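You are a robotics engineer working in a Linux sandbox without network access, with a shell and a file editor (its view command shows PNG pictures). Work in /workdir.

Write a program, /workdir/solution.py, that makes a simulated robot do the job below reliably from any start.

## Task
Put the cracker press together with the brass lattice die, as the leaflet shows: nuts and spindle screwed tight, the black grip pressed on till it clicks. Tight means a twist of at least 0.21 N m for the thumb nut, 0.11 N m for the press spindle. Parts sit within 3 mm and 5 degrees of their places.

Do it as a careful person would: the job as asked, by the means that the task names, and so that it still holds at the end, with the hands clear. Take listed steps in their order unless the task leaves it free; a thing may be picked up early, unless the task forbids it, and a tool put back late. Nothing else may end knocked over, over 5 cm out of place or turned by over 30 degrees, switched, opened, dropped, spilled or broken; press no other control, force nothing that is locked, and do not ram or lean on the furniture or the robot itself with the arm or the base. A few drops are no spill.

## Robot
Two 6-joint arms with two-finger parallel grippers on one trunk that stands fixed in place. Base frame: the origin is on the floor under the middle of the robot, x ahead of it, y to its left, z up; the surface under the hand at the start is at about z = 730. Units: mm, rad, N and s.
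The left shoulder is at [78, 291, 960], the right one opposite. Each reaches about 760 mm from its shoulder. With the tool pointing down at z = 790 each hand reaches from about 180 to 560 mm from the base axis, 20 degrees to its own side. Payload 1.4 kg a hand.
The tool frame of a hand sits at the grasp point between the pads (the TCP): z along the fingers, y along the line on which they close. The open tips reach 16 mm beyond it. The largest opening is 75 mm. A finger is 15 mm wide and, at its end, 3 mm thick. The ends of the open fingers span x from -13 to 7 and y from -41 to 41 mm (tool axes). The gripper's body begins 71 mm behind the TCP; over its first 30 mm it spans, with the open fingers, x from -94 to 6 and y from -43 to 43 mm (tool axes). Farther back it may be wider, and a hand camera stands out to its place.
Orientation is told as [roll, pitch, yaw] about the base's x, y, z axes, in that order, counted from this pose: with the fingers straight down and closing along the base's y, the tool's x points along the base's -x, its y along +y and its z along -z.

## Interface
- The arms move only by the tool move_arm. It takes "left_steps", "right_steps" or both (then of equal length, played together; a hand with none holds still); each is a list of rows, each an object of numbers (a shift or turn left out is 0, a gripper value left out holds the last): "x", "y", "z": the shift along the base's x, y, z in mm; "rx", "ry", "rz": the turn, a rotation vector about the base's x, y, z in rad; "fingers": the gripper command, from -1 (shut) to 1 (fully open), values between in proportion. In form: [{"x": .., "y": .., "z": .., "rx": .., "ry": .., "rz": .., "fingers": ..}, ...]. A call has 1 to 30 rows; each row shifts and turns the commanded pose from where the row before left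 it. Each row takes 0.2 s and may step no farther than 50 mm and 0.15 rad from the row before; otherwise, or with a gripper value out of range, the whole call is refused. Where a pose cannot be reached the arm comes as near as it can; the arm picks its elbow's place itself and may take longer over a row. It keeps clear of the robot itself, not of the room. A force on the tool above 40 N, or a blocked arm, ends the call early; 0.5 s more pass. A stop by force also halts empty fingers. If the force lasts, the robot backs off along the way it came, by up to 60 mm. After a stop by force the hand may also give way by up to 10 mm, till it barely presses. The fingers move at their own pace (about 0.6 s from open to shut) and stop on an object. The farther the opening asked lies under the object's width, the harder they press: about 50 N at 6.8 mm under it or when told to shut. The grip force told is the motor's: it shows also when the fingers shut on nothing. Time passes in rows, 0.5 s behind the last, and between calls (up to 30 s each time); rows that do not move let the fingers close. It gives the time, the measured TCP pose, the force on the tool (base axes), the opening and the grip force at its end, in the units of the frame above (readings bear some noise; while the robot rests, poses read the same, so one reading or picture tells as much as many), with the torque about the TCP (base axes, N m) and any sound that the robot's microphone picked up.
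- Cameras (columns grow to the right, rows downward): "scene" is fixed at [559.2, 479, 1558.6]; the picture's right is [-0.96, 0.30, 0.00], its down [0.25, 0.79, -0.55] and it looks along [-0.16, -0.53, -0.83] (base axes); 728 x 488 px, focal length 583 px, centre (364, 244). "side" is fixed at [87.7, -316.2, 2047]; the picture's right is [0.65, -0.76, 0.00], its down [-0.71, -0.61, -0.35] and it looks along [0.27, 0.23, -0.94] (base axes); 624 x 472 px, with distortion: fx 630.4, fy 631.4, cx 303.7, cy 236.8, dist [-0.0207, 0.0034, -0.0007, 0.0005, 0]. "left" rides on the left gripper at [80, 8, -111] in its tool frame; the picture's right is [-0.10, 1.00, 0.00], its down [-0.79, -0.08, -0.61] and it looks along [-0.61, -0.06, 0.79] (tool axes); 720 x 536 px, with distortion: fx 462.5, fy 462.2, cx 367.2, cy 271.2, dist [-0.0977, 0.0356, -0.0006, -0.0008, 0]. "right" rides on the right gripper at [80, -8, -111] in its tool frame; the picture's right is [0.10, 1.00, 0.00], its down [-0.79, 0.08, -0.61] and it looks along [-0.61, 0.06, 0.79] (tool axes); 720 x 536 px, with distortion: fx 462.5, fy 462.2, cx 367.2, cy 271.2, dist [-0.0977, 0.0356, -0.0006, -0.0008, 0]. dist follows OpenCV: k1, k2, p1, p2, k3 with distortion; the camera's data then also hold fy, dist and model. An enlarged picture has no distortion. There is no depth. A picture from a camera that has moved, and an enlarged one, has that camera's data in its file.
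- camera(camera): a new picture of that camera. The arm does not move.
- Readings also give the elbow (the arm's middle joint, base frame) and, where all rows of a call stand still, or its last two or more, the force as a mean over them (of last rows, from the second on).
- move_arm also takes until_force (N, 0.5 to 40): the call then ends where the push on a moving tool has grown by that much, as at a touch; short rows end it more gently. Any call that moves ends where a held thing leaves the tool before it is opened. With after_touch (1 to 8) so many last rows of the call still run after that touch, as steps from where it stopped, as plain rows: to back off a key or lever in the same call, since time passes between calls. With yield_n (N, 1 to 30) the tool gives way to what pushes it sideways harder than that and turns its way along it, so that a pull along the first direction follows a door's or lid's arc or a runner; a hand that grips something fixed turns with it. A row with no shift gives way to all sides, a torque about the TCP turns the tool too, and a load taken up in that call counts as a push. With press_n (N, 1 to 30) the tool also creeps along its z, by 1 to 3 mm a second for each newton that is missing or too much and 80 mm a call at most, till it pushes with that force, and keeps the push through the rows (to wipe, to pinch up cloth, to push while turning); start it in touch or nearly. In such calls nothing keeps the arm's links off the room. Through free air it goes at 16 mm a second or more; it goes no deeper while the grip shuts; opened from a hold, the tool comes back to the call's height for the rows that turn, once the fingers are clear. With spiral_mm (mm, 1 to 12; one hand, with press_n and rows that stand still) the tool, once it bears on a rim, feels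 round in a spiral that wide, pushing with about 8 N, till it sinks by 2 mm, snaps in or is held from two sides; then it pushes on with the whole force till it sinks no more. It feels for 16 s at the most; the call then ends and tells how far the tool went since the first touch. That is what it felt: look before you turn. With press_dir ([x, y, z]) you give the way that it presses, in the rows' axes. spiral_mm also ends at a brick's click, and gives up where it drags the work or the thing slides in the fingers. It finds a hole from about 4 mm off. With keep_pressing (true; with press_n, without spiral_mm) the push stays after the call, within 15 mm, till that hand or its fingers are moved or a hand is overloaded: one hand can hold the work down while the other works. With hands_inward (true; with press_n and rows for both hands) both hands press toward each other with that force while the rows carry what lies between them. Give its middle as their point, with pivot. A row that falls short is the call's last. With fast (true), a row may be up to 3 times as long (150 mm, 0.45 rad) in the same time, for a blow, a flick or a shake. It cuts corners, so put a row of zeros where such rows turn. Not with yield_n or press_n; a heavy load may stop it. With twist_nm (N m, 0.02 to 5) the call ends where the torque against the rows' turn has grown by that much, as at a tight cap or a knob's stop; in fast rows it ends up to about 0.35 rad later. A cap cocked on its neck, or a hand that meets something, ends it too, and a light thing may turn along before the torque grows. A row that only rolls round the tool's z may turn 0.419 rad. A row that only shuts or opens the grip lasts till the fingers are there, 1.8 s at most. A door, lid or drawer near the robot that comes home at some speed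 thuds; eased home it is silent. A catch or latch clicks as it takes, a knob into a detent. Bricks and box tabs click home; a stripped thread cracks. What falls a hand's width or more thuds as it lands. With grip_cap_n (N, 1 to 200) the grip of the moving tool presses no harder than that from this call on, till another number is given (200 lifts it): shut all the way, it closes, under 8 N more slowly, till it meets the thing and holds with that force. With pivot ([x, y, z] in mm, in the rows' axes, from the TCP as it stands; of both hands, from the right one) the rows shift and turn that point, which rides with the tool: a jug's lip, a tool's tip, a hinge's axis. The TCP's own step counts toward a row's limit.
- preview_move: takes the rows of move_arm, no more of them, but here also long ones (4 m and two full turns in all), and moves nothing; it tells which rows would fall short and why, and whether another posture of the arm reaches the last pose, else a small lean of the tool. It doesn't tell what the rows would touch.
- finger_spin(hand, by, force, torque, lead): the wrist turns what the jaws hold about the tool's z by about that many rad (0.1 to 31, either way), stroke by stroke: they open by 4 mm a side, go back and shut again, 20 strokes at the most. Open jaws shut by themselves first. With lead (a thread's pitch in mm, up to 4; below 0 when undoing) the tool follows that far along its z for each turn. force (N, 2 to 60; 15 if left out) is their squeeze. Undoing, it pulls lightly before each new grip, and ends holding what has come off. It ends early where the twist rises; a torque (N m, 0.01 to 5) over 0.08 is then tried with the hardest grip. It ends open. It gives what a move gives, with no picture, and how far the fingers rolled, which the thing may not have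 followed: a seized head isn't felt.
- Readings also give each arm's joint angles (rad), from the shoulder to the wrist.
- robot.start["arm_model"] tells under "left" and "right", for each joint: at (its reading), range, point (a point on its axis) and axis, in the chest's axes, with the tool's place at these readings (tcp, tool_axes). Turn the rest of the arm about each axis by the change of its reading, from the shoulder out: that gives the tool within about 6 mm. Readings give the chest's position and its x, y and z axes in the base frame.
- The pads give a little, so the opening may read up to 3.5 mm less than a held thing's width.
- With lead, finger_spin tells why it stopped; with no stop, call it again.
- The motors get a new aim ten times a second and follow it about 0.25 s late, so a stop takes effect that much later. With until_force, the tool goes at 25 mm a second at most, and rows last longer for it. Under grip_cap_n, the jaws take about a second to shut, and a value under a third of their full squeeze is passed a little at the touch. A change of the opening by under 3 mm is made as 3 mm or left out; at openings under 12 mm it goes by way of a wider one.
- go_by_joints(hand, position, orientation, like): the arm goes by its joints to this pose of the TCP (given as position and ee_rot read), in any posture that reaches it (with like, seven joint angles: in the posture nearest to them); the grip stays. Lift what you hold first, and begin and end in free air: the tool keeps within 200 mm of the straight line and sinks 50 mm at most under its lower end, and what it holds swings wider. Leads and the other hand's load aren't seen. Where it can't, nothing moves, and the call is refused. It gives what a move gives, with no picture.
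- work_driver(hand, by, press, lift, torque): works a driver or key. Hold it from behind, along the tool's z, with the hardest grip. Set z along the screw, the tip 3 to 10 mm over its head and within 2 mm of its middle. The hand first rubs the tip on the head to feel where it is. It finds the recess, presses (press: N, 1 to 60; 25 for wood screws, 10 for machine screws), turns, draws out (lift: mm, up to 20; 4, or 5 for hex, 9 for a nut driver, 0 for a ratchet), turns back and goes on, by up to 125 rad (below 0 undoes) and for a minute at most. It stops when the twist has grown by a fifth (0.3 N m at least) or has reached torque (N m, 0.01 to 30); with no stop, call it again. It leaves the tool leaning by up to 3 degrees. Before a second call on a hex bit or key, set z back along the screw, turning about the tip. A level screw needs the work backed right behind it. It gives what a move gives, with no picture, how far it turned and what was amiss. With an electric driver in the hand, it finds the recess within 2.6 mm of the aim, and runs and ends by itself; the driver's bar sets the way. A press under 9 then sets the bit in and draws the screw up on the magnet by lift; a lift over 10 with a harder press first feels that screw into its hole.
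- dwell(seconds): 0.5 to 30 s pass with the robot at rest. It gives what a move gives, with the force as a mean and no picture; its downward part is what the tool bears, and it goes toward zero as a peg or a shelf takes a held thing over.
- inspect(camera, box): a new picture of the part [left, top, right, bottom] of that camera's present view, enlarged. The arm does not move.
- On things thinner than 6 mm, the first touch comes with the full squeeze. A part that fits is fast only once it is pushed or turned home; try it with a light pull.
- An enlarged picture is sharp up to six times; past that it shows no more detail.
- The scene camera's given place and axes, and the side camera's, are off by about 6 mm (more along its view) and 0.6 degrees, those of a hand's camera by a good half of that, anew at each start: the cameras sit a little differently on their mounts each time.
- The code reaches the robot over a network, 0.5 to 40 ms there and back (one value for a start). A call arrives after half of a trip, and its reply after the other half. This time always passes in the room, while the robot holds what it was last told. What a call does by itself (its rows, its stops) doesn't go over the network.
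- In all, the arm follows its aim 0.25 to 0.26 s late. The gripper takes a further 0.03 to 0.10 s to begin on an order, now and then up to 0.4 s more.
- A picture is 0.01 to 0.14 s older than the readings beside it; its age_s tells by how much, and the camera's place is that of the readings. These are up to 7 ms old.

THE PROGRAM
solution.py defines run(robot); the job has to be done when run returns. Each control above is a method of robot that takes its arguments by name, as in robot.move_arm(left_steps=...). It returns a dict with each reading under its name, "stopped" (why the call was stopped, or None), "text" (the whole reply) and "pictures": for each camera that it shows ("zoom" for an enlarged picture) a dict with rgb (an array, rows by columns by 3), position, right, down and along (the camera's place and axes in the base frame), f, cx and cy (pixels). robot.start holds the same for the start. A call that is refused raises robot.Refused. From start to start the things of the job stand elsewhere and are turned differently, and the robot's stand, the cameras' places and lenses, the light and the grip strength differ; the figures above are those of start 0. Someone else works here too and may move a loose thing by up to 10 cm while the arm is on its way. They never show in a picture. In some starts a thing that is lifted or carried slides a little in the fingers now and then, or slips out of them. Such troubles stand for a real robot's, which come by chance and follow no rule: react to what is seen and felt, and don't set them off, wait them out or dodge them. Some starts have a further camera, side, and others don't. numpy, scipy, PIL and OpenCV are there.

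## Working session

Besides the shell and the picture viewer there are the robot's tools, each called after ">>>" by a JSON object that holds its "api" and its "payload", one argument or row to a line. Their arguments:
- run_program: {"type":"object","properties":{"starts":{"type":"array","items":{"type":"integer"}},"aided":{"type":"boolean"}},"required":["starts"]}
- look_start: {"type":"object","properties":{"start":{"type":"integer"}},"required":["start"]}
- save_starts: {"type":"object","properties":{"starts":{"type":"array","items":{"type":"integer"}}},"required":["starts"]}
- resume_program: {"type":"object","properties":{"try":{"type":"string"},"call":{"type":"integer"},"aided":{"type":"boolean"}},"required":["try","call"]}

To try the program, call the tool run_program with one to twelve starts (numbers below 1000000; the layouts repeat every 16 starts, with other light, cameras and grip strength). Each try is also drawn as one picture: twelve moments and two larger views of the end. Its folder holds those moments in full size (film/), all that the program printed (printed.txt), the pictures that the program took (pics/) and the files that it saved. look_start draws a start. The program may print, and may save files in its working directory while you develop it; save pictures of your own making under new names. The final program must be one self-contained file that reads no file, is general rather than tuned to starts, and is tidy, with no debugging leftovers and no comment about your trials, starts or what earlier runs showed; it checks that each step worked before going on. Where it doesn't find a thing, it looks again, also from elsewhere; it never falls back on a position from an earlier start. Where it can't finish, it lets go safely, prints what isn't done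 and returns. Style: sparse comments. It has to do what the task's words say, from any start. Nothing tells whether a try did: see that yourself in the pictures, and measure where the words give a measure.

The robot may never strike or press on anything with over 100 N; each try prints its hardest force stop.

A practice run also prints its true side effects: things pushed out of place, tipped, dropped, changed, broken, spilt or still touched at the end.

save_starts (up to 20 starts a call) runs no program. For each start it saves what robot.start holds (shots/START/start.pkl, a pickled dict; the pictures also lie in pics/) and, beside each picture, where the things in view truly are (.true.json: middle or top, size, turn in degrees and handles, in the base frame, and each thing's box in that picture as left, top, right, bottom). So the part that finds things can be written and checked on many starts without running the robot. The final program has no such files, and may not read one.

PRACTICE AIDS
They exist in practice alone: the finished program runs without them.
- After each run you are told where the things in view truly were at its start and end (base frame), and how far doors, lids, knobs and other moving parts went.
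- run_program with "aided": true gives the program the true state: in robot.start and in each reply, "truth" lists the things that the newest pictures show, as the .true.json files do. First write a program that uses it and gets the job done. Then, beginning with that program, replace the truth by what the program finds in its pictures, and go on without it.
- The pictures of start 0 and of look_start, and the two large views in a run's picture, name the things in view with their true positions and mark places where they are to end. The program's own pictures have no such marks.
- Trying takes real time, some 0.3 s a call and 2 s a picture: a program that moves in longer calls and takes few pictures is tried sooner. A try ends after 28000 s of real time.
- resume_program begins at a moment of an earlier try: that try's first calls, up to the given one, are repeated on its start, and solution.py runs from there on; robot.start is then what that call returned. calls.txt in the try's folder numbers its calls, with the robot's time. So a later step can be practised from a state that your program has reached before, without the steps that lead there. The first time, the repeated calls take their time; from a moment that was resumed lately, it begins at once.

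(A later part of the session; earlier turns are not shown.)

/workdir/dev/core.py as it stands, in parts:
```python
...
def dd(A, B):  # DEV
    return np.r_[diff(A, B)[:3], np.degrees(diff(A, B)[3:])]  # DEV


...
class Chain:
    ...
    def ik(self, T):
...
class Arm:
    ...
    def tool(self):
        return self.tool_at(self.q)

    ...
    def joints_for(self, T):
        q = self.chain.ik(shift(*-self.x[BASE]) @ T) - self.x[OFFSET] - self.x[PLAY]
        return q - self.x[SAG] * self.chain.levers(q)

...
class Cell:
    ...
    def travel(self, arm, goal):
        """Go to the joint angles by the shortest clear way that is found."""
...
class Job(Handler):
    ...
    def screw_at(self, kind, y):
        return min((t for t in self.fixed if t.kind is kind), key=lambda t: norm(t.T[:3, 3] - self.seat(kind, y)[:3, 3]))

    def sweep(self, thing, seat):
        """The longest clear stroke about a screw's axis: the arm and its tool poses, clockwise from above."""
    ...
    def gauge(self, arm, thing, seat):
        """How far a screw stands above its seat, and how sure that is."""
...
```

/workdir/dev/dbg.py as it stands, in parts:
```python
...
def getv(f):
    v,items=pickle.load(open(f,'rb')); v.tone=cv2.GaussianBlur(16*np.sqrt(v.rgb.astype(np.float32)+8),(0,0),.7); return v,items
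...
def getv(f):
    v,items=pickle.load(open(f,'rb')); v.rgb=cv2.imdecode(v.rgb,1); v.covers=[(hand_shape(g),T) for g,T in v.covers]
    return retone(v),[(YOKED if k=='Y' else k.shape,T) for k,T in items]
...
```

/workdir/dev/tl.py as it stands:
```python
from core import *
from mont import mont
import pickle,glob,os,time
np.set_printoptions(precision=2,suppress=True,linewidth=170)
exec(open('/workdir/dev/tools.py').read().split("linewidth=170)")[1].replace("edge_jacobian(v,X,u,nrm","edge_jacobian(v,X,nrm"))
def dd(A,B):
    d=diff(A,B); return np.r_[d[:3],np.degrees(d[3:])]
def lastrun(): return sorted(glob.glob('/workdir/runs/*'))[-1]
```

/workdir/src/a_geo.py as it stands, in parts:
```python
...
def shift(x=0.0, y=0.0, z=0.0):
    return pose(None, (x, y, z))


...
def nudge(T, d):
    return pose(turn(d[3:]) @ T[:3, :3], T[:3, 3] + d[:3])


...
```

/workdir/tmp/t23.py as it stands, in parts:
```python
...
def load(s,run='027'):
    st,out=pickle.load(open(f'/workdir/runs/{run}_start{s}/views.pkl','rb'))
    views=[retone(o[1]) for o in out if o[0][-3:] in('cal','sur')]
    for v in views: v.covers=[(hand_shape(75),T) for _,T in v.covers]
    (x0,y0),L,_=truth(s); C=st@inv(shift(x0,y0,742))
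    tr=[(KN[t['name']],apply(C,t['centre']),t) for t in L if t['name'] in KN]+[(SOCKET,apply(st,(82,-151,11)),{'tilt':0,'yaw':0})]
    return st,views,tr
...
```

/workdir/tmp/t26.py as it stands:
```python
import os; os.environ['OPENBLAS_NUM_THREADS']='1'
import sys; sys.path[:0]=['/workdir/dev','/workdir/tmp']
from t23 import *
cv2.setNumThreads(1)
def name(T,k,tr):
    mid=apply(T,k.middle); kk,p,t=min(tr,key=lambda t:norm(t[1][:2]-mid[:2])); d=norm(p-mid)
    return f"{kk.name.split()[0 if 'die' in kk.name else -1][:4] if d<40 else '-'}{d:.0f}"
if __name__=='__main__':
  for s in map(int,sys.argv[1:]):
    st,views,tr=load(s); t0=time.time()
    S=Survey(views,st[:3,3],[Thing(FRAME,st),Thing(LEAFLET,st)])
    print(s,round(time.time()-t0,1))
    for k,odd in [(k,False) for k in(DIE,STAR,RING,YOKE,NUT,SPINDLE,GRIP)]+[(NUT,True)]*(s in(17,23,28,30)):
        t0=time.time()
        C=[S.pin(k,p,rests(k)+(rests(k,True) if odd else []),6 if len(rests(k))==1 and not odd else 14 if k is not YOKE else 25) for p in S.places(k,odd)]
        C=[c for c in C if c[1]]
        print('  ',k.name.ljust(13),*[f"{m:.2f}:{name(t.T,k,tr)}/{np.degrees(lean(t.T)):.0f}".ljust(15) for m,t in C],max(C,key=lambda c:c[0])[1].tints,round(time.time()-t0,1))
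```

View /workdir/runs/029_start39/film.png

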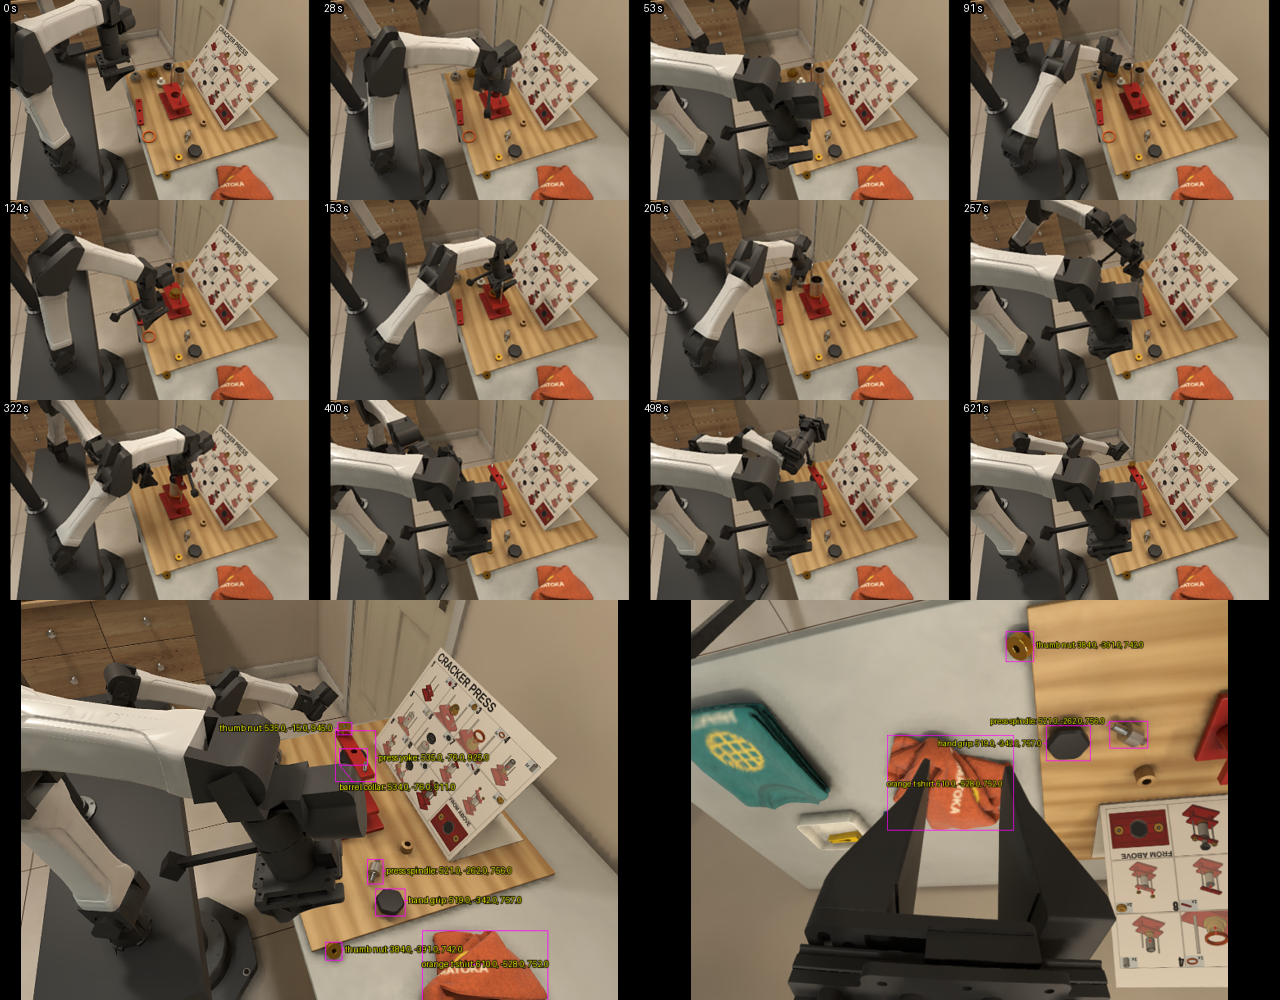

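```bash
cd /workdir/tmp; cat > t37.py <<'E'
from t26 import *
import dbg; dbg.P=lambda *a:None
n,j,_=pickle.load(open('/workdir/runs/029_start39/ck_09.pkl','rb'))
a=j.arms[0]; print('q',a.q,'goal',a.goal,j.now['left_joint angles'])
seat=j.seat(NUT,60); th=j.screw_at(NUT,60); arm,tools=j.sweep(th,seat)
for T in tools[::5]: print(arm.joints_for(T))
def run(rows,**k):
    T=T0.copy()
    for r in rows:
        T=nudge(T,np.array([r.get(x,0) for x in 'x y z rx ry rz'.split()])); print('  ',a.chain.ik(T),T[:3,3])
a.run=run; T0=a.cmd
j.travel(a,a.joints_for(shift(z=32)@tools[0]))
for f in sorted(glob.glob('/workdir/runs/029_start39/v03[6-9]*gauge.pkl')):
    v,_=getv(f); print(f[-16:],v.q,v.tool[:3,3])
E
python3 t37.py
```

```text
q [ 0.16 -0.51  2.    0.71  2.32  0.55] goal [-0.45 -0.1   1.75  1.2   1.57  0.  ] [0.164, -0.513, 0.0, 1.997, 0.712, 2.32, 0.552]
[0.81 0.93 0.9  0.79 2.63 0.95]
[0.76 0.65 1.45 0.15 2.35 0.5 ]
[ 0.67  0.54  1.67 -0.11  1.97  0.23]
[ 0.57  0.51  1.73 -0.17  1.56  0.03]
[ 0.46  0.55  1.64 -0.08  1.15 -0.18]
[ 0.39  0.69  1.39  0.22  0.79 -0.46]Traceback (most recent call last):
  File "/workdir/tmp/t37.py", line 12, in <module>
    j.travel(a,a.joints_for(shift(z=32)@tools[0]))
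    ~~~~~~~~^^^^^^^^^^^^^^^^^^^^^^^^^^^^^^^^^^^^^^
  File "/workdir/dev/core.py", line 905, in travel
    raise NoWay(f"no room for the {arm.side} hand")
core.NoWay: no room for the left hand
```

```bash
cd /workdir/tmp; cat > t37.py <<'E'
from t26 import *
import dbg; dbg.P=lambda *a:None
for f in sorted(glob.glob('/workdir/runs/029_start39/ck_0[6-9].pkl')):
    n,j,_=pickle.load(open(f,'rb'))
    for a in j.arms: print(f[-6:],n,a.side,a.q,a.goal,dd(a.read,a.cmd))
print(j.now.keys())
for f in sorted(glob.glob('/workdir/runs/029_start39/[v]0[23]*.pkl')):
    v,_=getv(f)
    if 270<int(f.split('/v')[1][:4])<330: print(f[-16:],v.q)
E
python3 t37.py; sed -n '/===== 7 /,/===== 9 /p' ../runs/029_start39/log.txt | tr -s ' '| cut -c1-110 | grep -v -E " at |seen"; ls ../runs/029_start39 | grep -v pkl; ls ../runs/029_start39/pics | sed -n '150,200p' | tr '\n' ' '
```

```text
06.pkl 204 left [0.71 0.85 0.9  0.68 1.81 0.26] [0.71 0.85 0.9  0.68 1.81 0.26] [-1.13  1.73 -7.07  0.66  0.65 -0.13]
06.pkl 204 right [-0.46 -0.1   1.75  1.2   1.57 -0.  ] [-0.45 -0.1   1.75  1.2   1.57  0.  ] [ 1.33 -0.81 -1.19  0.25 -0.02 -0.06]
07.pkl 204 left [0.71 0.85 0.9  0.68 1.81 0.26] [0.71 0.85 0.9  0.68 1.81 0.26] [-1.13  1.73 -7.07  0.66  0.65 -0.13]
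07.pkl 204 right [-0.46 -0.1   1.75  1.2   1.57 -0.  ] [-0.45 -0.1   1.75  1.2   1.57  0.  ] [ 1.33 -0.81 -1.19  0.25 -0.02 -0.06]
08.pkl 245 left [1.01 0.53 1.7  0.   2.5  0.54] [1.01 0.54 1.69 0.   2.51 0.54] [-0.4   1.98  1.08  0.17  0.45 -0.46]
08.pkl 245 right [ 0.29  0.88  0.65  1.34  0.87 -1.07] [ 0.28  0.9   0.63  1.35  0.87 -1.07] [-0.35 -0.86  2.56  0.25 -0.54  0.09]
09.pkl 360 left [ 0.16 -0.51  2.    0.71  2.32  0.55] [-0.45 -0.1   1.75  1.2   1.57  0.  ] [ 50.45 -67.39  96.81  23.15 -42.54  17.29]
09.pkl 360 right [0.54 0.67 0.93 0.88 1.57 0.14] [0.54 0.67 0.94 0.87 1.57 0.14] [-1.43 -0.61  3.03  0.16  0.01  0.08]
dict_keys(['stopped', 'text', 'time_s', 'left_position', 'left_ee_rot', 'left_wrist_force', 'left_torque', 'left_finger_gap', 'left_gripper_force', 'left_joint angles', 'left_elbow', 'right_position', 'right_ee_rot', 'right_wrist_force', 'right_torque', 'right_finger_gap', 'right_gripper_force', 'right_joint angles', 'right_elbow', 'chest position', 'chest axes', 'truth', 'arm_model', "right joints allow a turn about the tool's z of", "left joints allow a turn about the tool's z of", 'taken', 'left_mean force', 'right_mean force', 'left hand out of reach, approached as far as the arm can'])
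===== 7 put the yoke on
CHECKPOINT 07 204 t 268.6
examine yoke 0.95 [-173, 9, 6, 0] gone []
plan yoke right 8.8 [40. 40.]
 gap yoke 29.8 50.5
 load yoke 0.83 0.83 0 [ 0.1 -0.11 0.54 0.42 0.01 0.04] 29.8
 load yoke 0.84 0.84 0.94 [-0.26 -0.15 0.01 0.09 0.05 -0.19] 29.8
 load yoke 0.82 0.82 0.84 [ 0.07 0.19 0.36 -0.15 0.12 -0.11] 29.8
 err [-0.99 0.92 33.24 0.14 -0.56 0.31] [3.3 0.3 3.3]
 load yoke 0.83 0.83 0.82 [ 0.48 -0.01 0.67 -0.09 0.09 -0.13] 29.8
 err [-0.17 0.75 27.48 -0.1 -0.49 0.38] [13.3 0.9 1.7]
 load yoke 0.83 0.83 0.65 [-0.64 -0.2 -0.5 0.06 -0.01 -0.24] 29.8
 err [-0.3 1.23 1.92 0. -0.61 0.15] [ 9.3 0.4 -0.6]
 seated yoke 0.91 [-0.76 0.23 -0.5 0.14 0.16 0.12]
===== 8 start a thumb nut
CHECKPOINT 08 245 t 323.6
examine thumb nut 0.7 [-86, -267, 7, 0] gone []
plan thumb nut right 0.8 [35. 35.]
 gap thumb nut 28.5 51.3
 load thumb nut 0.78 0.78 0 [ 0.11 0.22 0.25 0.15 0.73 -0.1 ] 28.5
TROUBLE the thumb nut sits badly in the fingers 264 348.2
 load thumb nut 0.72 0.72 0 [ 0.21 -0.12 0.45 0.04 0.14 -0.03] 28.5
survey [('ar die', 0.58, -134, 241, 17, 0), ('grip', 0.88, -17, -266, 15, 0), ('socket', 0.7, 79, -150, 11, 0)
survey [('ar die', 0.63, -135, 242, 17, 0), ('grip', 0.77, -18, -266, 15, 0), ('socket', 0.71, 79, -150, 11, 0
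examine thumb nut 0.66 [-107, -226, 7, 0] gone []
plan thumb nut right 0.9 [35. 35.]
 gap thumb nut 28.2 51.4
 load thumb nut 0.79 0.79 0 [-0.18 -0.37 0.3 -0.04 0.45 0.03] 28.2
 load thumb nut 0.84 0.84 0.65 [ 0.1 0.18 0.45 0.14 0.35 -0.1 ] 28.2
 load thumb nut 0.83 0.83 0.68 [-0.25 -0.23 0.04 -0. 0.06 0. ] 28.2
 err [ 0.91 -0.22 20.51 0.39 -0.69 -0.15] [3. 1.5 2.6]
 load thumb nut 0.81 0.81 0.67 [ 0.03 0.08 0.02 0.03 -0.1 -0.02] 28.2
 err [ 1.23 0.62 16.16 0.27 -0.66 0.14] [-1. -0.5 -0.3]
 load thumb nut 0.83 0.83 0.68 [ 0.08 0.23 0.18 0.03 -0.01 -0.02] 28.2
 err [ 1.34 0.63 9.83 -0.13 -0.57 -0.15] [1.9 0.8 0.7]
 seated thumb nut 0.69 [-0. 0.11 0.63 0.3 -0.41 0. ]
===== 9 run a thumb nut down
calls.txt
film
film.png
log.txt
pics
printed.txt
solution.py
273_left.png 278_right.json 278_right.png 281_right.json 281_right.png 283_right.json 283_right.png 285_right.json 285_right.png 290_right.json 290_right.png 294_right.json 294_right.png 298_right.json 298_right.png 301_right.json 301_right.png 310_left.json 310_left.png 312_left.json 312_left.png 314_left.json 314_left.png 316_left.json 316_left.png 319_right.json 319_right.png 322_right.json 322_right.png 324_right.json 324_right.png 326_right.json 326_right.png 329_left.json 329_left.png 331_left.json 331_left.png 333_left.json 333_left.png 335_left.json 335_left.png 338_left.json 338_left.png 340_left.json 340_left.png 342_left.json 342_left.png 344_left.json 344_left.png 347_right.json 347_right.png 
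```

```bash
cd /workdir && wc -l src/*.py && cat src/a_geo.py src/b_parts.py
```

```text
  428 src/a_geo.py
  108 src/b_parts.py
  282 src/c_arm.py
  213 src/d_cell.py
  305 src/e_find.py
  233 src/f_hand.py
  239 src/g_job.py
 1808 total
import copy
import itertools
from contextlib import suppress
from functools import cached_property, lru_cache, partial
from math import acos, atan2, cos, hypot, pi, sin

import cv2
import numpy as np
from numpy.linalg import inv, norm
from scipy.spatial import ConvexHull
from scipy.spatial.transform import Rotation

# ---------------------------------------------------------------- poses

DOWN = np.diag([-1.0, 1.0, -1.0])
UP = np.array([0.0, 0.0, 1.0])
rad = np.radians


def P(*a):  # DEV
    import dbg  # DEV
    dbg.P(*a)  # DEV


def dd(A, B):  # DEV
    return np.r_[diff(A, B)[:3], np.degrees(diff(A, B)[3:])]  # DEV


def turn(v):
    return cv2.Rodrigues(np.asarray(v, float))[0]


def rotvec(R):
    return Rotation.from_matrix(R).as_rotvec()


def pose(R=None, p=(0, 0, 0)):
    T = np.eye(4)
    if R is not None:
        T[:3, :3] = R
    T[:3, 3] = p
    return T


def shift(x=0.0, y=0.0, z=0.0):
    return pose(None, (x, y, z))


def spin(angle):
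    return pose(turn(angle * UP))


def tip(angle):
    return pose(turn([0, angle, 0]))


def apply(T, X):
    return np.asarray(X, float) @ T[:3, :3].T + T[:3, 3]


def nudge(T, d):
    return pose(turn(d[3:]) @ T[:3, :3], T[:3, 3] + d[:3])


def diff(A, B):
    return np.r_[A[:3, 3] - B[:3, 3], rotvec(A[:3, :3] @ B[:3, :3].T)]


def squared(T):
    u, _, v = np.linalg.svd(T[:3, :3])
    return pose(u @ v, T[:3, 3])


def between(a, b):
    """The smallest rotation that takes direction a to direction b."""
    w = np.cross(a, b)
    return turn(w / (norm(w) + 1e-12) * np.arctan2(norm(w), np.dot(a, b)))


def aim(heading, tilt):
    """Tool axes: fingers closing level, tilted from straight down toward the heading."""
    return turn(heading * UP) @ turn([0, -tilt, 0]) @ DOWN


def lean(T):
    return np.arccos(np.clip(T[2, 2], -1, 1))


def wrap(a, period=2 * np.pi):
    return (a + period / 2) % period - period / 2


def spread(*sigmas):
    return np.diag(np.square(np.array(sigmas, float)))


# ---------------------------------------------------------------- shapes


class Solid:
    """A convex body (cylinder about z, or polytope) with bores along z, and the edges it shows."""

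    def __init__(self, points, lines=(), circle=None, holes=(), opaque=True):
        self.points = np.array(points, float)
        self.lines, self.circle, self.holes, self.opaque = list(lines), circle, holes, opaque
        self.z = self.points[:, 2].min(), self.points[:, 2].max()
        self.centre = self.points.mean(0)
        self.radius = norm(self.points - self.centre, axis=1).max() + 2
        if circle:
            self.planes = np.array([[0, 0, -1, self.z[0]], [0, 0, 1, -self.z[1]]])
        elif opaque:
            self.planes = np.unique(ConvexHull(self.points).equations.round(5), axis=0)

    def blocks(self, P, D, far, skin):
        along = D @ self.planes[:, :3].T
        t = -(P @ self.planes[:, :3].T + self.planes[:, 3] + skin) / np.where(abs(along) < 1e-9, 1e-9, along)
        a = np.maximum(np.where(along <= -1e-9, t, 0).max(1), 0)
        b = np.minimum(np.where(along > -1e-9, t, 1e9).min(1), far)
        if self.circle:
            lo, hi = tube_span(P, D, *self.circle[:2], self.circle[2] - skin)
            a, b = np.maximum(a, lo), np.minimum(b, hi)
        hit = b > a
        for x, y, r in self.holes:
            lo, hi = tube_span(P, D, x, y, r + skin)
            hit &= (lo > a) | (hi < b)
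        return hit

    def skin(self, spacing):
        """Points all over the surface."""
        out = []
        for a, b, c in self.points[ConvexHull(self.points).simplices]:
            n = int(max(norm(a - b), norm(b - c), norm(c - a)) / spacing * 1.5) + 1
            i, j = np.triu_indices(n + 1)
            out.append(a + np.outer(i / n, b - a) + np.outer((n - j) / n, c - a))
        out = np.vstack([self.points, *out])
        return out[np.unique(np.round(out / spacing), axis=0, return_index=True)[1]]

    def distance(self, P):
        d = (self.planes[:, :3] @ P.T + self.planes[:, 3:]).max(0)
        if self.circle:
            e = np.hypot(P[:, 0] - self.circle[0], P[:, 1] - self.circle[1]) - self.circle[2]
            d = np.where((d > 0) & (e > 0), np.hypot(d, e), np.maximum(d, e))
        for x, y, r in self.holes:
            d = np.maximum(d, r - np.hypot(P[:, 0] - x, P[:, 1] - y))
        return d


def tube_span(P, D, x, y, r):
    o = P[:, :2] - (x, y)
    a, b = (D[:, :2] ** 2).sum(1) + 1e-12, (o * D[:, :2]).sum(1)
    q = b * b - a * ((o * o).sum(1) - r * r)
    w = np.sqrt(np.maximum(q, 0))
    return np.where(q > 0, (-b - w) / a, 1e9), np.where(q > 0, (-b + w) / a, -1e9)


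def ring_points(r, z, n, x=0.0, y=0.0, phase=0.0):
    t = phase + np.arange(n) * 2 * np.pi / n
    return np.c_[x + r * np.cos(t), y + r * np.sin(t), np.full(n, z)]


def disc(r, z0, z1, bore=0.0, x=0.0, y=0.0):
    points = np.vstack([ring_points(r, z, 16, x, y) for z in (z0, z1)])
    return Solid(points, circle=(x, y, r), holes=[(x, y, bore)] if bore else [])


def prism(corners, z0, z1, holes=()):
    low, top = ([(*c[:2], z) for c in corners] for z in (z0, z1))
    lines = [(f[i - 1], f[i]) for f in (low, top) for i in range(len(f))] + list(zip(low, top))
    return Solid(low + top, lines, holes=holes)


def slab(hx, hy, z0, z1, holes=(), x=0.0, y=0.0):
    return prism([(x + hx, y + hy), (x - hx, y + hy), (x - hx, y - hy), (x + hx, y - hy)], z0, z1, holes)


def blank(solid):
    """A body that hides others but whose own edges are too soft to go by."""
    solid.lines = []
    return solid


def wire(points):
    return Solid(points, zip(points[:-1], points[1:]), opaque=False)


def outline(shape, eye, density):
    """Points and tangents on the edges that a shape may show to the eye."""
    P, D, lines = [], [], []
    for s in shape:
        lines += s.lines
        if s.circle:
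            x, y, r = s.circle
            mid, half = atan2(eye[1] - y, eye[0] - x), acos(r / max(r, hypot(eye[0] - x, eye[1] - y)))
            lines += [[(x + r * cos(t), y + r * sin(t), z) for z in s.z] for t in (mid - half, mid + half)]
        for (x, y, r), z in itertools.product([*s.holes, s.circle] if s.circle else s.holes, s.z):
            n = max(12, int(2 * pi * r * density))
            P.append(ring_points(r, z, n, x, y))
            D.append(ring_points(1, 0, n, phase=pi / 2))
    a, b = np.array(lines, float).transpose(1, 0, 2)
    length = norm(b - a, axis=1)
    n = np.maximum(1, (length * density).astype(int))
    i = np.repeat(np.arange(len(n)), n)
    t = (np.arange(len(i)) - (np.cumsum(n) - n)[i] + 0.5) / n[i]
    return np.vstack([*P, a[i] + t[:, None] * (b - a)[i]]), np.vstack([*D, (b - a)[i] / length[i, None]])


def hidden(shape, T, X, eye, skin):
    P = (X - T[:3, 3]) @ T[:3, :3]
    D = (eye - X) @ T[:3, :3]
    far = norm(D, axis=1)
    D /= far[:, None]
    out = np.zeros(len(P), bool)
    for s in shape:
        if s.opaque and (((s.centre - P) ** 2).sum(1) - np.einsum("ij,ij->i", s.centre - P, D) ** 2 < s.radius ** 2).any():
            out |= s.blocks(P, D, far, skin)
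    return out


def finger_edges(gap):
    outer = [(7, 3.9, 11), (7, 5.2, 4), (7, 6.5, -4), (7, 10.4, -18.3), (7, 15.2, -30), (7, 19.4, -40.3)]
    inner = [(3, 0, 16), (-3, 0, 16), (-5.6, 0, 14.4), (-19.7, 0, -0.2), (-32.8, 0.6, -15.2)]
    return [wire([(x, s * (gap / 2 + y), z) for x, y, z in line]) for s in (1, -1) for line in (outer, inner)]


@lru_cache(maxsize=None)
def hand_shape(gap):
    tip = [(x, y, z) for z, t, xs in ((16, 3.3, (5, -4)), (11, 4, (7, -9)), (-5, 6.7, (7, -24))) for x in xs for y in (0, t)]
    mid = [(x, y, z) for z, t, xs in ((-5, 6.7, (7, -24)), (-42, 20.5, (7, -59))) for x in xs for y in (0, t)]
    root = [(x, y, z) for z, t, xs in ((-42, 20.5, (7, -59)), (-55, 25, (7, -94)), (-68, 25, (7, -94))) for x in xs
            for y in (0, t if x > -70 else 16)]
    fingers = [Solid([(x, s * (gap / 2 + y), z) for x, y, z in piece]) for piece in (tip, mid, root) for s in (1, -1)]
    return fingers + [slab(50, 43, -88, -60, x=-44), disc(30, -180, -88, x=-44)]


@lru_cache(maxsize=None)
def hand_cloud(gap):
    solids = hand_shape(gap) + [slab(16, 24, -130, -96, x=82), slab(35, 12, -125, -105, x=35), slab(60, 32, -215, -130, x=-72)]
    return np.vstack([s.skin(4 if s.z[1] > -50 else 7 if s.z[1] > -90 else 10) for s in solids])


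# ---------------------------------------------------------------- pictures


class View:
    def __init__(self, picture, T=None):
        self.rgb = picture["rgb"]
        self.h, self.w = self.rgb.shape[:2]
        axes = np.array([picture[k] for k in ("right", "down", "along")]).T
        self.T = squared(pose(axes, picture["position"])) if T is None else T
        self.f = np.array([picture["f"], picture.get("fy", picture["f"])])
        self.c = np.array([picture["cx"], picture["cy"]]) - 0.5
        self.dist = np.array(picture.get("dist", np.zeros(5)), float)
        self.covers = []

    @cached_property
    def tone(self):
        return (50 * cv2.GaussianBlur(16 * np.sqrt(self.rgb.astype(np.float32) + 8), (0, 0), 0.7)).astype(np.int16)

    @property
    def eye(self):
        return self.T[:3, 3]

    def pixel(self, X):
        C = (np.asarray(X) - self.eye) @ self.T[:3, :3]
        x, y = (np.clip(C[..., i] / np.maximum(C[..., 2], 1), -1.5, 1.5) for i in (0, 1))
        k1, k2, p1, p2, k3 = self.dist
        r = x * x + y * y
        g = 1 + r * (k1 + r * (k2 + r * k3))
        return np.stack([x * g + 2 * p1 * x * y + p2 * (r + 2 * x * x),
                         y * g + p1 * (r + 2 * y * y) + 2 * p2 * x * y], -1) * self.f + self.c

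    def ray(self, uv):
        K = np.array([[self.f[0], 0, self.c[0]], [0, self.f[1], self.c[1]], [0, 0, 1]])
        n = cv2.undistortPoints(np.asarray(uv, float).reshape(-1, 1, 2), K, self.dist).reshape(-1, 2)
        return np.c_[n, np.ones(len(n))] @ self.T[:3, :3].T

    def on_level(self, uv, z):
        d = self.ray(uv)
        return self.eye + d * ((z - self.eye[2]) / d[:, 2])[:, None]

    def inside(self, uv, margin=3):
        return (uv > margin).all(-1) & (uv < (self.w - 1 - margin, self.h - 1 - margin)).all(-1)

    def showing(self, mask):
        """The same view with a mask in place of the picture."""
        v = copy.copy(self)
        v.__dict__.pop("grain", None)
        v.tone = (2500 * cv2.GaussianBlur(mask.astype(np.float32), (0, 0), 1)).astype(np.int16)[..., None].repeat(3, 2)
        return v

    def lean(self):  # DEV
        v = copy.copy(self)  # DEV
        [v.__dict__.pop(k, None) for k in ("grain", "tone", "flow", "busy", "tints")]  # DEV
        return v  # DEV

    def paint(self, shape, T, scale=1.0):
        mask = np.zeros((int(self.h * scale), int(self.w * scale)), np.uint8)
        for s in shape:
            if s.opaque:
                uv = np.round(self.pixel(apply(T, s.points)) * scale * 8).astype(np.int32)
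                cv2.fillConvexPoly(mask, cv2.convexHull(uv), 1, 8, 3)
        return mask

    def covered(self):
        mask = np.zeros((self.h, self.w), np.uint8)
        for shape, T in self.covers:
            mask |= self.paint(shape, T)
        return cv2.dilate(mask, np.ones((5, 5)))

    @cached_property
    def grain(self):
        """Edge strength and direction (as a doubled angle) at each pixel."""
        gx, gy = (cv2.Sobel(self.tone, cv2.CV_32F, *order) / 400 for order in ((1, 0), (0, 1)))
        a, b, c = (np.einsum("ijk,ijk->ij", u, v) for u, v in ((gx, gx), (gy, gy), (gx, gy)))
        return np.dstack([a - b, 2 * c]) / (a + b + 12)[..., None]

    def red(self):
        r, g, b = cv2.split(cv2.GaussianBlur(self.rgb.astype(np.float32), (0, 0), 1) + 4)
        return (r > 2.1 * g) & (b > 0.7 * g)


def packed(image):
    return np.clip(np.round(50 * image), -127, 127).astype(np.int8)


def sample(image, uv):
    """An image's values at some pixels; images of whole numbers hold fiftieths."""
    grid = np.asarray(uv, np.float32).reshape(-1, uv.shape[-2], 2)
    method = cv2.INTER_NEAREST if image.dtype == np.int8 else cv2.INTER_LINEAR
    out = cv2.remap(image, grid, None, method, borderMode=cv2.BORDER_REPLICATE).reshape(uv.shape[:-1] + image.shape[2:])
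    return out if image.dtype == np.float32 else out * np.float32(0.02)


def bare_edges(view, shape, T, step):
    """Edge points that the shape itself does not hide: in space, in the picture, and their normals there."""
    eye = apply(inv(T), view.eye)
    P, D = outline(shape, eye, min(2.0, view.f[0] / norm(eye) / step))
    X = apply(T, P)
    ok = ~hidden(shape, T, X, view.eye, 0.15)
    uv = view.pixel(X[ok])
    t = view.pixel(X[ok] + 0.1 * D[ok] @ T[:3, :3].T) - uv
    return X[ok], uv, t[:, ::-1] * (-1, 1) / (norm(t, axis=1)[:, None] + 1e-12)


def visible_edges(view, shape, T, others=(), step=4.0):
    X, uv, normal = bare_edges(view, shape, T, step)
    ok = view.inside(uv)
    for other, at in [*others, *view.covers]:
        ok[ok] = ~hidden(other, at, X[ok], view.eye, -0.7)
    return X[ok], uv[ok], normal[ok]


def nearest_edges(view, uv, normal, sigma):
    """For each point: how far along its normal the likeliest picture edge lies, and how clear it is."""
    reach = int(np.ceil(2.5 * sigma)) + 1
    grid = uv[:, None] + np.arange(-reach - 1, reach + 2)[None, :, None] * normal[:, None]
    side = np.c_[normal[:, 1], -normal[:, 0]][:, None]
    line = sum(sample(view.tone, grid + a * side) for a in (-1.2, 0, 1.2)) / 3
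    G = norm(line[:, 2:] - line[:, :-2], axis=2) / 2
    left, mid, right = G[:, :-2], G[:, 1:-1], G[:, 2:]
    peak = (mid >= left) & (mid > right)
    off = np.arange(1 - reach, reach) + peak * 0.5 * (left - right) / np.minimum(left - 2 * mid + right, -1e-6)
    clear = peak * mid ** 2 / (mid ** 2 + 16)
    pick = np.arange(len(uv)), (clear * mid ** 0.3 * np.exp(-0.5 * (off / sigma) ** 2)).argmax(1)
    return off[pick], clear[pick]


def pixel_jacobian(view, X, origin):
    G = np.stack([(view.pixel(X + 0.05 * e) - view.pixel(X)) / 0.05 for e in np.eye(3)], 2)
    return np.concatenate([G, np.cross((X - origin)[:, None], G)], 2)


def edge_jacobian(view, X, normal, origin):
    return (pixel_jacobian(view, X, origin) * normal[..., None]).sum(1)


def fit(views, shape, T, cov, sigmas=(4, 3, 2, 1.5, 1, 1), others=(), mean=None):
    """Pull a shape's pose onto the pictures' edges. Gives pose, share of edges found, covariance."""
    mean = T if mean is None else mean
    prior = inv(cov)
    score, H = 0.0, np.zeros((6, 6))
    for sigma in sigmas:
        rows = []
        for v in views:
            X, uv, normal = visible_edges(v, shape, T, others)
            if len(X) >= 6:
                rows.append((edge_jacobian(v, X, normal, T[:3, 3]), *nearest_edges(v, uv, normal, sigma)))
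        if not rows:
            return T, 0.0, cov
        A, off, clear = (np.concatenate(c) for c in zip(*rows))
        d, pull = np.zeros(6), prior @ diff(T, mean)
        for _ in range(5):
            w = clear / (1 + ((off - A @ d) / (0.6 * sigma)) ** 2) ** 2 / (2 * sigma ** 2)
            H = (A * w[:, None]).T @ A
            d = np.linalg.solve(H + prior, A.T @ (w * off) - pull)
        T = nudge(T, d)
        score = float(np.sum(clear * (abs(off - A @ d) < 1)) / (len(off) + 8))
    return T, score, inv(H + prior)


def locate(view, shape, T, cov, others=(), tries=4):
    """Like fit, but searches all poses that the covariance allows."""
    X, uv, normal = visible_edges(view, shape, T, others)
    if len(X) < 12:
        return T, 0.0, cov
    X, uv, normal = (a[::len(X) // 160 + 1] for a in (X, uv, normal))
    J, root = pixel_jacobian(view, X, T[:3, 3]), np.linalg.cholesky(cov)
    _, sizes, axes = np.linalg.svd((J @ root).reshape(-1, 6) / np.sqrt(len(X)), full_matrices=False)
    step = 2.5
    while np.prod(2 * np.floor(3 * sizes / step) + 1) > 12000:
        step *= 1.15
    steps = [np.arange(-n, n + 1) * step for n in np.floor(3 * sizes / step)]
    grid = np.stack(np.meshgrid(*steps), -1).reshape(-1, 6)
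    grid = grid[norm(grid / sizes, axis=1) < 3.4]
    moves = (grid / sizes) @ axes @ root.T
    field = sample(cv2.GaussianBlur(view.grain, (0, 0), 0.55 * step), uv + np.einsum("nij,mj->mni", J, moves))
    merit = np.einsum("mni,ni->m", field, doubled(normal)) * np.exp(-0.02 * ((grid / sizes) ** 2).sum(1))
    sigmas = [*np.geomspace(step, 1, int(3.5 * np.log(step)) + 2), 1]
    found, least = [], 0.7 * merit.max()
    while len(found) < tries and merit.max() >= least and np.isfinite(merit.max()) or not found:
        i = merit.argmax()
        found.append(fit([view], shape, nudge(T, moves[i]), cov, sigmas, others, T))
        merit[norm(grid - grid[i], axis=1) < 1.8 * step] = -np.inf
    return max(found, key=lambda f: f[1] - 0.003 * diff(f[0], T) @ np.linalg.solve(cov, diff(f[0], T)))


def doubled(normal):
    return np.stack([normal[..., 0] ** 2 - normal[..., 1] ** 2, 2 * normal[..., 0] * normal[..., 1]], -1)
# ---------------------------------------------------------------- the press

PAD = np.array([0.0, 0.0, 13.0])
ROD, ROD_TOP = 60.0, 209.5

STAND = [blank(slab(55, 85, 0, 14)), slab(37.9, 77.8, 60.5, 72, [(0, 0, 20.2)]),
         *[disc(12.5, 13, 62, y=y) for y in (ROD, -ROD)], *[disc(3.7, 72, 208.4, y=y) for y in (ROD, -ROD)]]
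YOKED = STAND + [slab(15, 76, 177, 189, [(0, ROD, 4.75), (0, -ROD, 4.75), (0, 0, 6.8)])]


class Kind:
    """A part: its shape (upright, foot at z = 0), its looks, how it is gripped and where it belongs on the stand."""

    width = pad = seat = entry = weight = drop = sides = lies = pitch = play = 0
    squeeze, depth, tilt, marks, ends, least = 200, PAD[2], rad(25), [], [], 0.52

    def __init__(self, name, shape, **facts):
        self.name, self.shape, self.plain = name, shape, self
        self.__dict__.update(facts)
        self.cloud = np.vstack([s.skin(5) for s in shape if s.opaque])
        self.low, self.high = self.cloud.min(0), self.cloud.max(0)
        self.height, self.middle = self.high[2], (self.low + self.high) / 2
        self.size = max(self.high - self.low)
        self.hover = min(self.height - self.pad, 20) + 25

    def held_at(self, pad, width):
        """The same part, gripped elsewhere."""
        other = copy.copy(self)
        other.pad, other.width = pad, width
        return other

    def distance(self, P):
        return np.min([s.distance(P) for s in self.shape if s.opaque], axis=0)

    @cached_property
    def core(self):
        P = np.mgrid[tuple(slice(a + 1.5, b, 2.5) for a, b in zip(self.low, self.high))].reshape(3, -1).T
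        P = P[self.distance(P) < -1.2]
        return P[::len(P) // 150 + 1]

    def __reduce__(self):  # DEV
        return next(k for k, v in globals().items() if v is self.plain)  # DEV


def die_shape():
    return [disc(19.5, 0, 8), disc(29, 8, 16), disc(22.4, 16, 32), disc(21.3, 32, 34.2)]


def lobes(r, z):
    points = ring_points(r, z, 36)
    points[:, :2] *= 1 + 0.04 * np.cos(np.arange(36) * pi / 3)[:, None]
    return wire([*points, points[0]])


def streaks(r, z0, z1, n):
    return [wire(ends) for ends in zip(ring_points(r, z0, n), ring_points(r, z1, n))]


def ridges(r, levels):
    return [wire([*ring_points(r, z, 8), (r, 0, z)]) for z in levels]


# Tints: logarithms of brightness, red over green and green over blue, against the board's.
BRASS, STEEL, BLACK = (-0.45, 0.12, 0.62), (-0.15, -0.13, -0.26), (-0.92, -0.15, -0.3)

DIE = Kind("lattice die", die_shape(), tint=BRASS, width=44.6, pad=24, seat=64, entry=8, weight=3.3)
STAR = Kind("star die", die_shape(), tint=STEEL)
RING = Kind("sealing ring", [disc(29, 0, 8, 23.2)], tint=(-0.45, 0.55, 0.3), width=58, pad=6.2, seat=80, entry=18, squeeze=4)
BARREL = Kind("barrel", [disc(27, 0, 80, 23)], tint=(-0.45, 0.02, 0.0), width=54, pad=60, seat=88, entry=10, weight=3.0)
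PISTON = Kind("piston", [disc(22, 0, 26), disc(9, 26, 50)], tint=(0.05, -0.14, -0.25),
              width=18, pad=44, seat=98, entry=70, weight=0.7, drop=21)
COLLAR = Kind("collar", [disc(22.3, 0, 6, 12), disc(29, 6, 15, 12)], tint=BLACK, width=58, pad=11.5, seat=162, entry=6, weight=0.8)
YOKE = Kind("yoke", [slab(76, 15, 0, 12, [(ROD, 0, 4.75), (-ROD, 0, 4.75), (0, 0, 6.8)])], tint=(-0.9, 0.8, -0.24),
            width=30, pad=6.5, seat=177, entry=32.5, weight=4.0, sides=2, play=0.13)
NUT = Kind("thumb nut", [disc(9, 0, 3, 4.2), disc(14.8, 3, 14, 4.2)], tint=BRASS, least=0.34,
           width=29.4, pad=8.5, seat=189, entry=20.5, weight=0.7, drop=7.3, turn_at=12, pitch=1.25, wrench=50, twist=0.3)
SPINDLE = Kind("spindle", [disc(5.9, 0, 21), disc(14, 21, 42), disc(6, 42, 58)], tint=STEEL, lies=pi / 2, least=0.3,
               marks=streaks(14, 22, 41, 14) + streaks(6, 44, 57, 7) + ridges(6.4, range(2, 19, 3)),
               width=28, pad=31.5, seat=168, entry=21, weight=1.2, depth=8, tilt=rad(65), drop=9.3, turn_at=35, pitch=1.75,
               wrench=30, twist=0.17, ends=[(9, 12), (51, 12)])
GRIP = Kind("grip", [disc(12.7, 0, 16), blank(prism(ring_points(26.5, 0, 12), 16.7, 26.4)),
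                     blank(prism(ring_points(23, 0, 12), 26, 29.4)), lobes(27.2, 16.7), lobes(27.2, 26.4), lobes(24.3, 29.5)],
            tint=BLACK, least=0.5, width=54, pad=21.5, seat=212, entry=14, weight=0.5)
SOCKET = Kind("socket", [disc(14.2, 0, 22, 6.6)], tint=(-0.4, 0.08, 0.1))
FRAME = Kind("press stand", STAND)
LEAFLET = Kind("leaflet", [Solid([(x, y, z) for x, z in ((148, 0), (330, 270), (360, 270), (360, 0)) for y in (-218, 218)])])
PARTS = [BARREL, RING, PISTON, COLLAR, DIE, STAR, GRIP, YOKE, SOCKET, NUT, NUT, SPINDLE]


class Thing:
    def __init__(self, kind, T, merit=0.0):
        self.kind, self.T, self.merit, self.examined = kind, T, merit, False

    @property
    def middle(self):
        return apply(self.T, self.kind.middle)

    def clearance(self, P, enough):
        """The least distance to the points, which are given as rows x, y, z."""
        reach = abs(self.T[:3, :3]) @ (self.kind.high - self.kind.middle) + enough
        for i, mid in zip((2, 1, 0), self.middle[::-1]):
            P = P[:, abs(P[i] - mid) < reach[i]]
            if not P.size:
                return enough
        return self.kind.distance((P.T - self.T[:3, 3]) @ self.T[:3, :3]).min()

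    def overlaps(self, other):
        return other.clearance(apply(self.T, self.kind.cloud).T, 0) < -3.5
```

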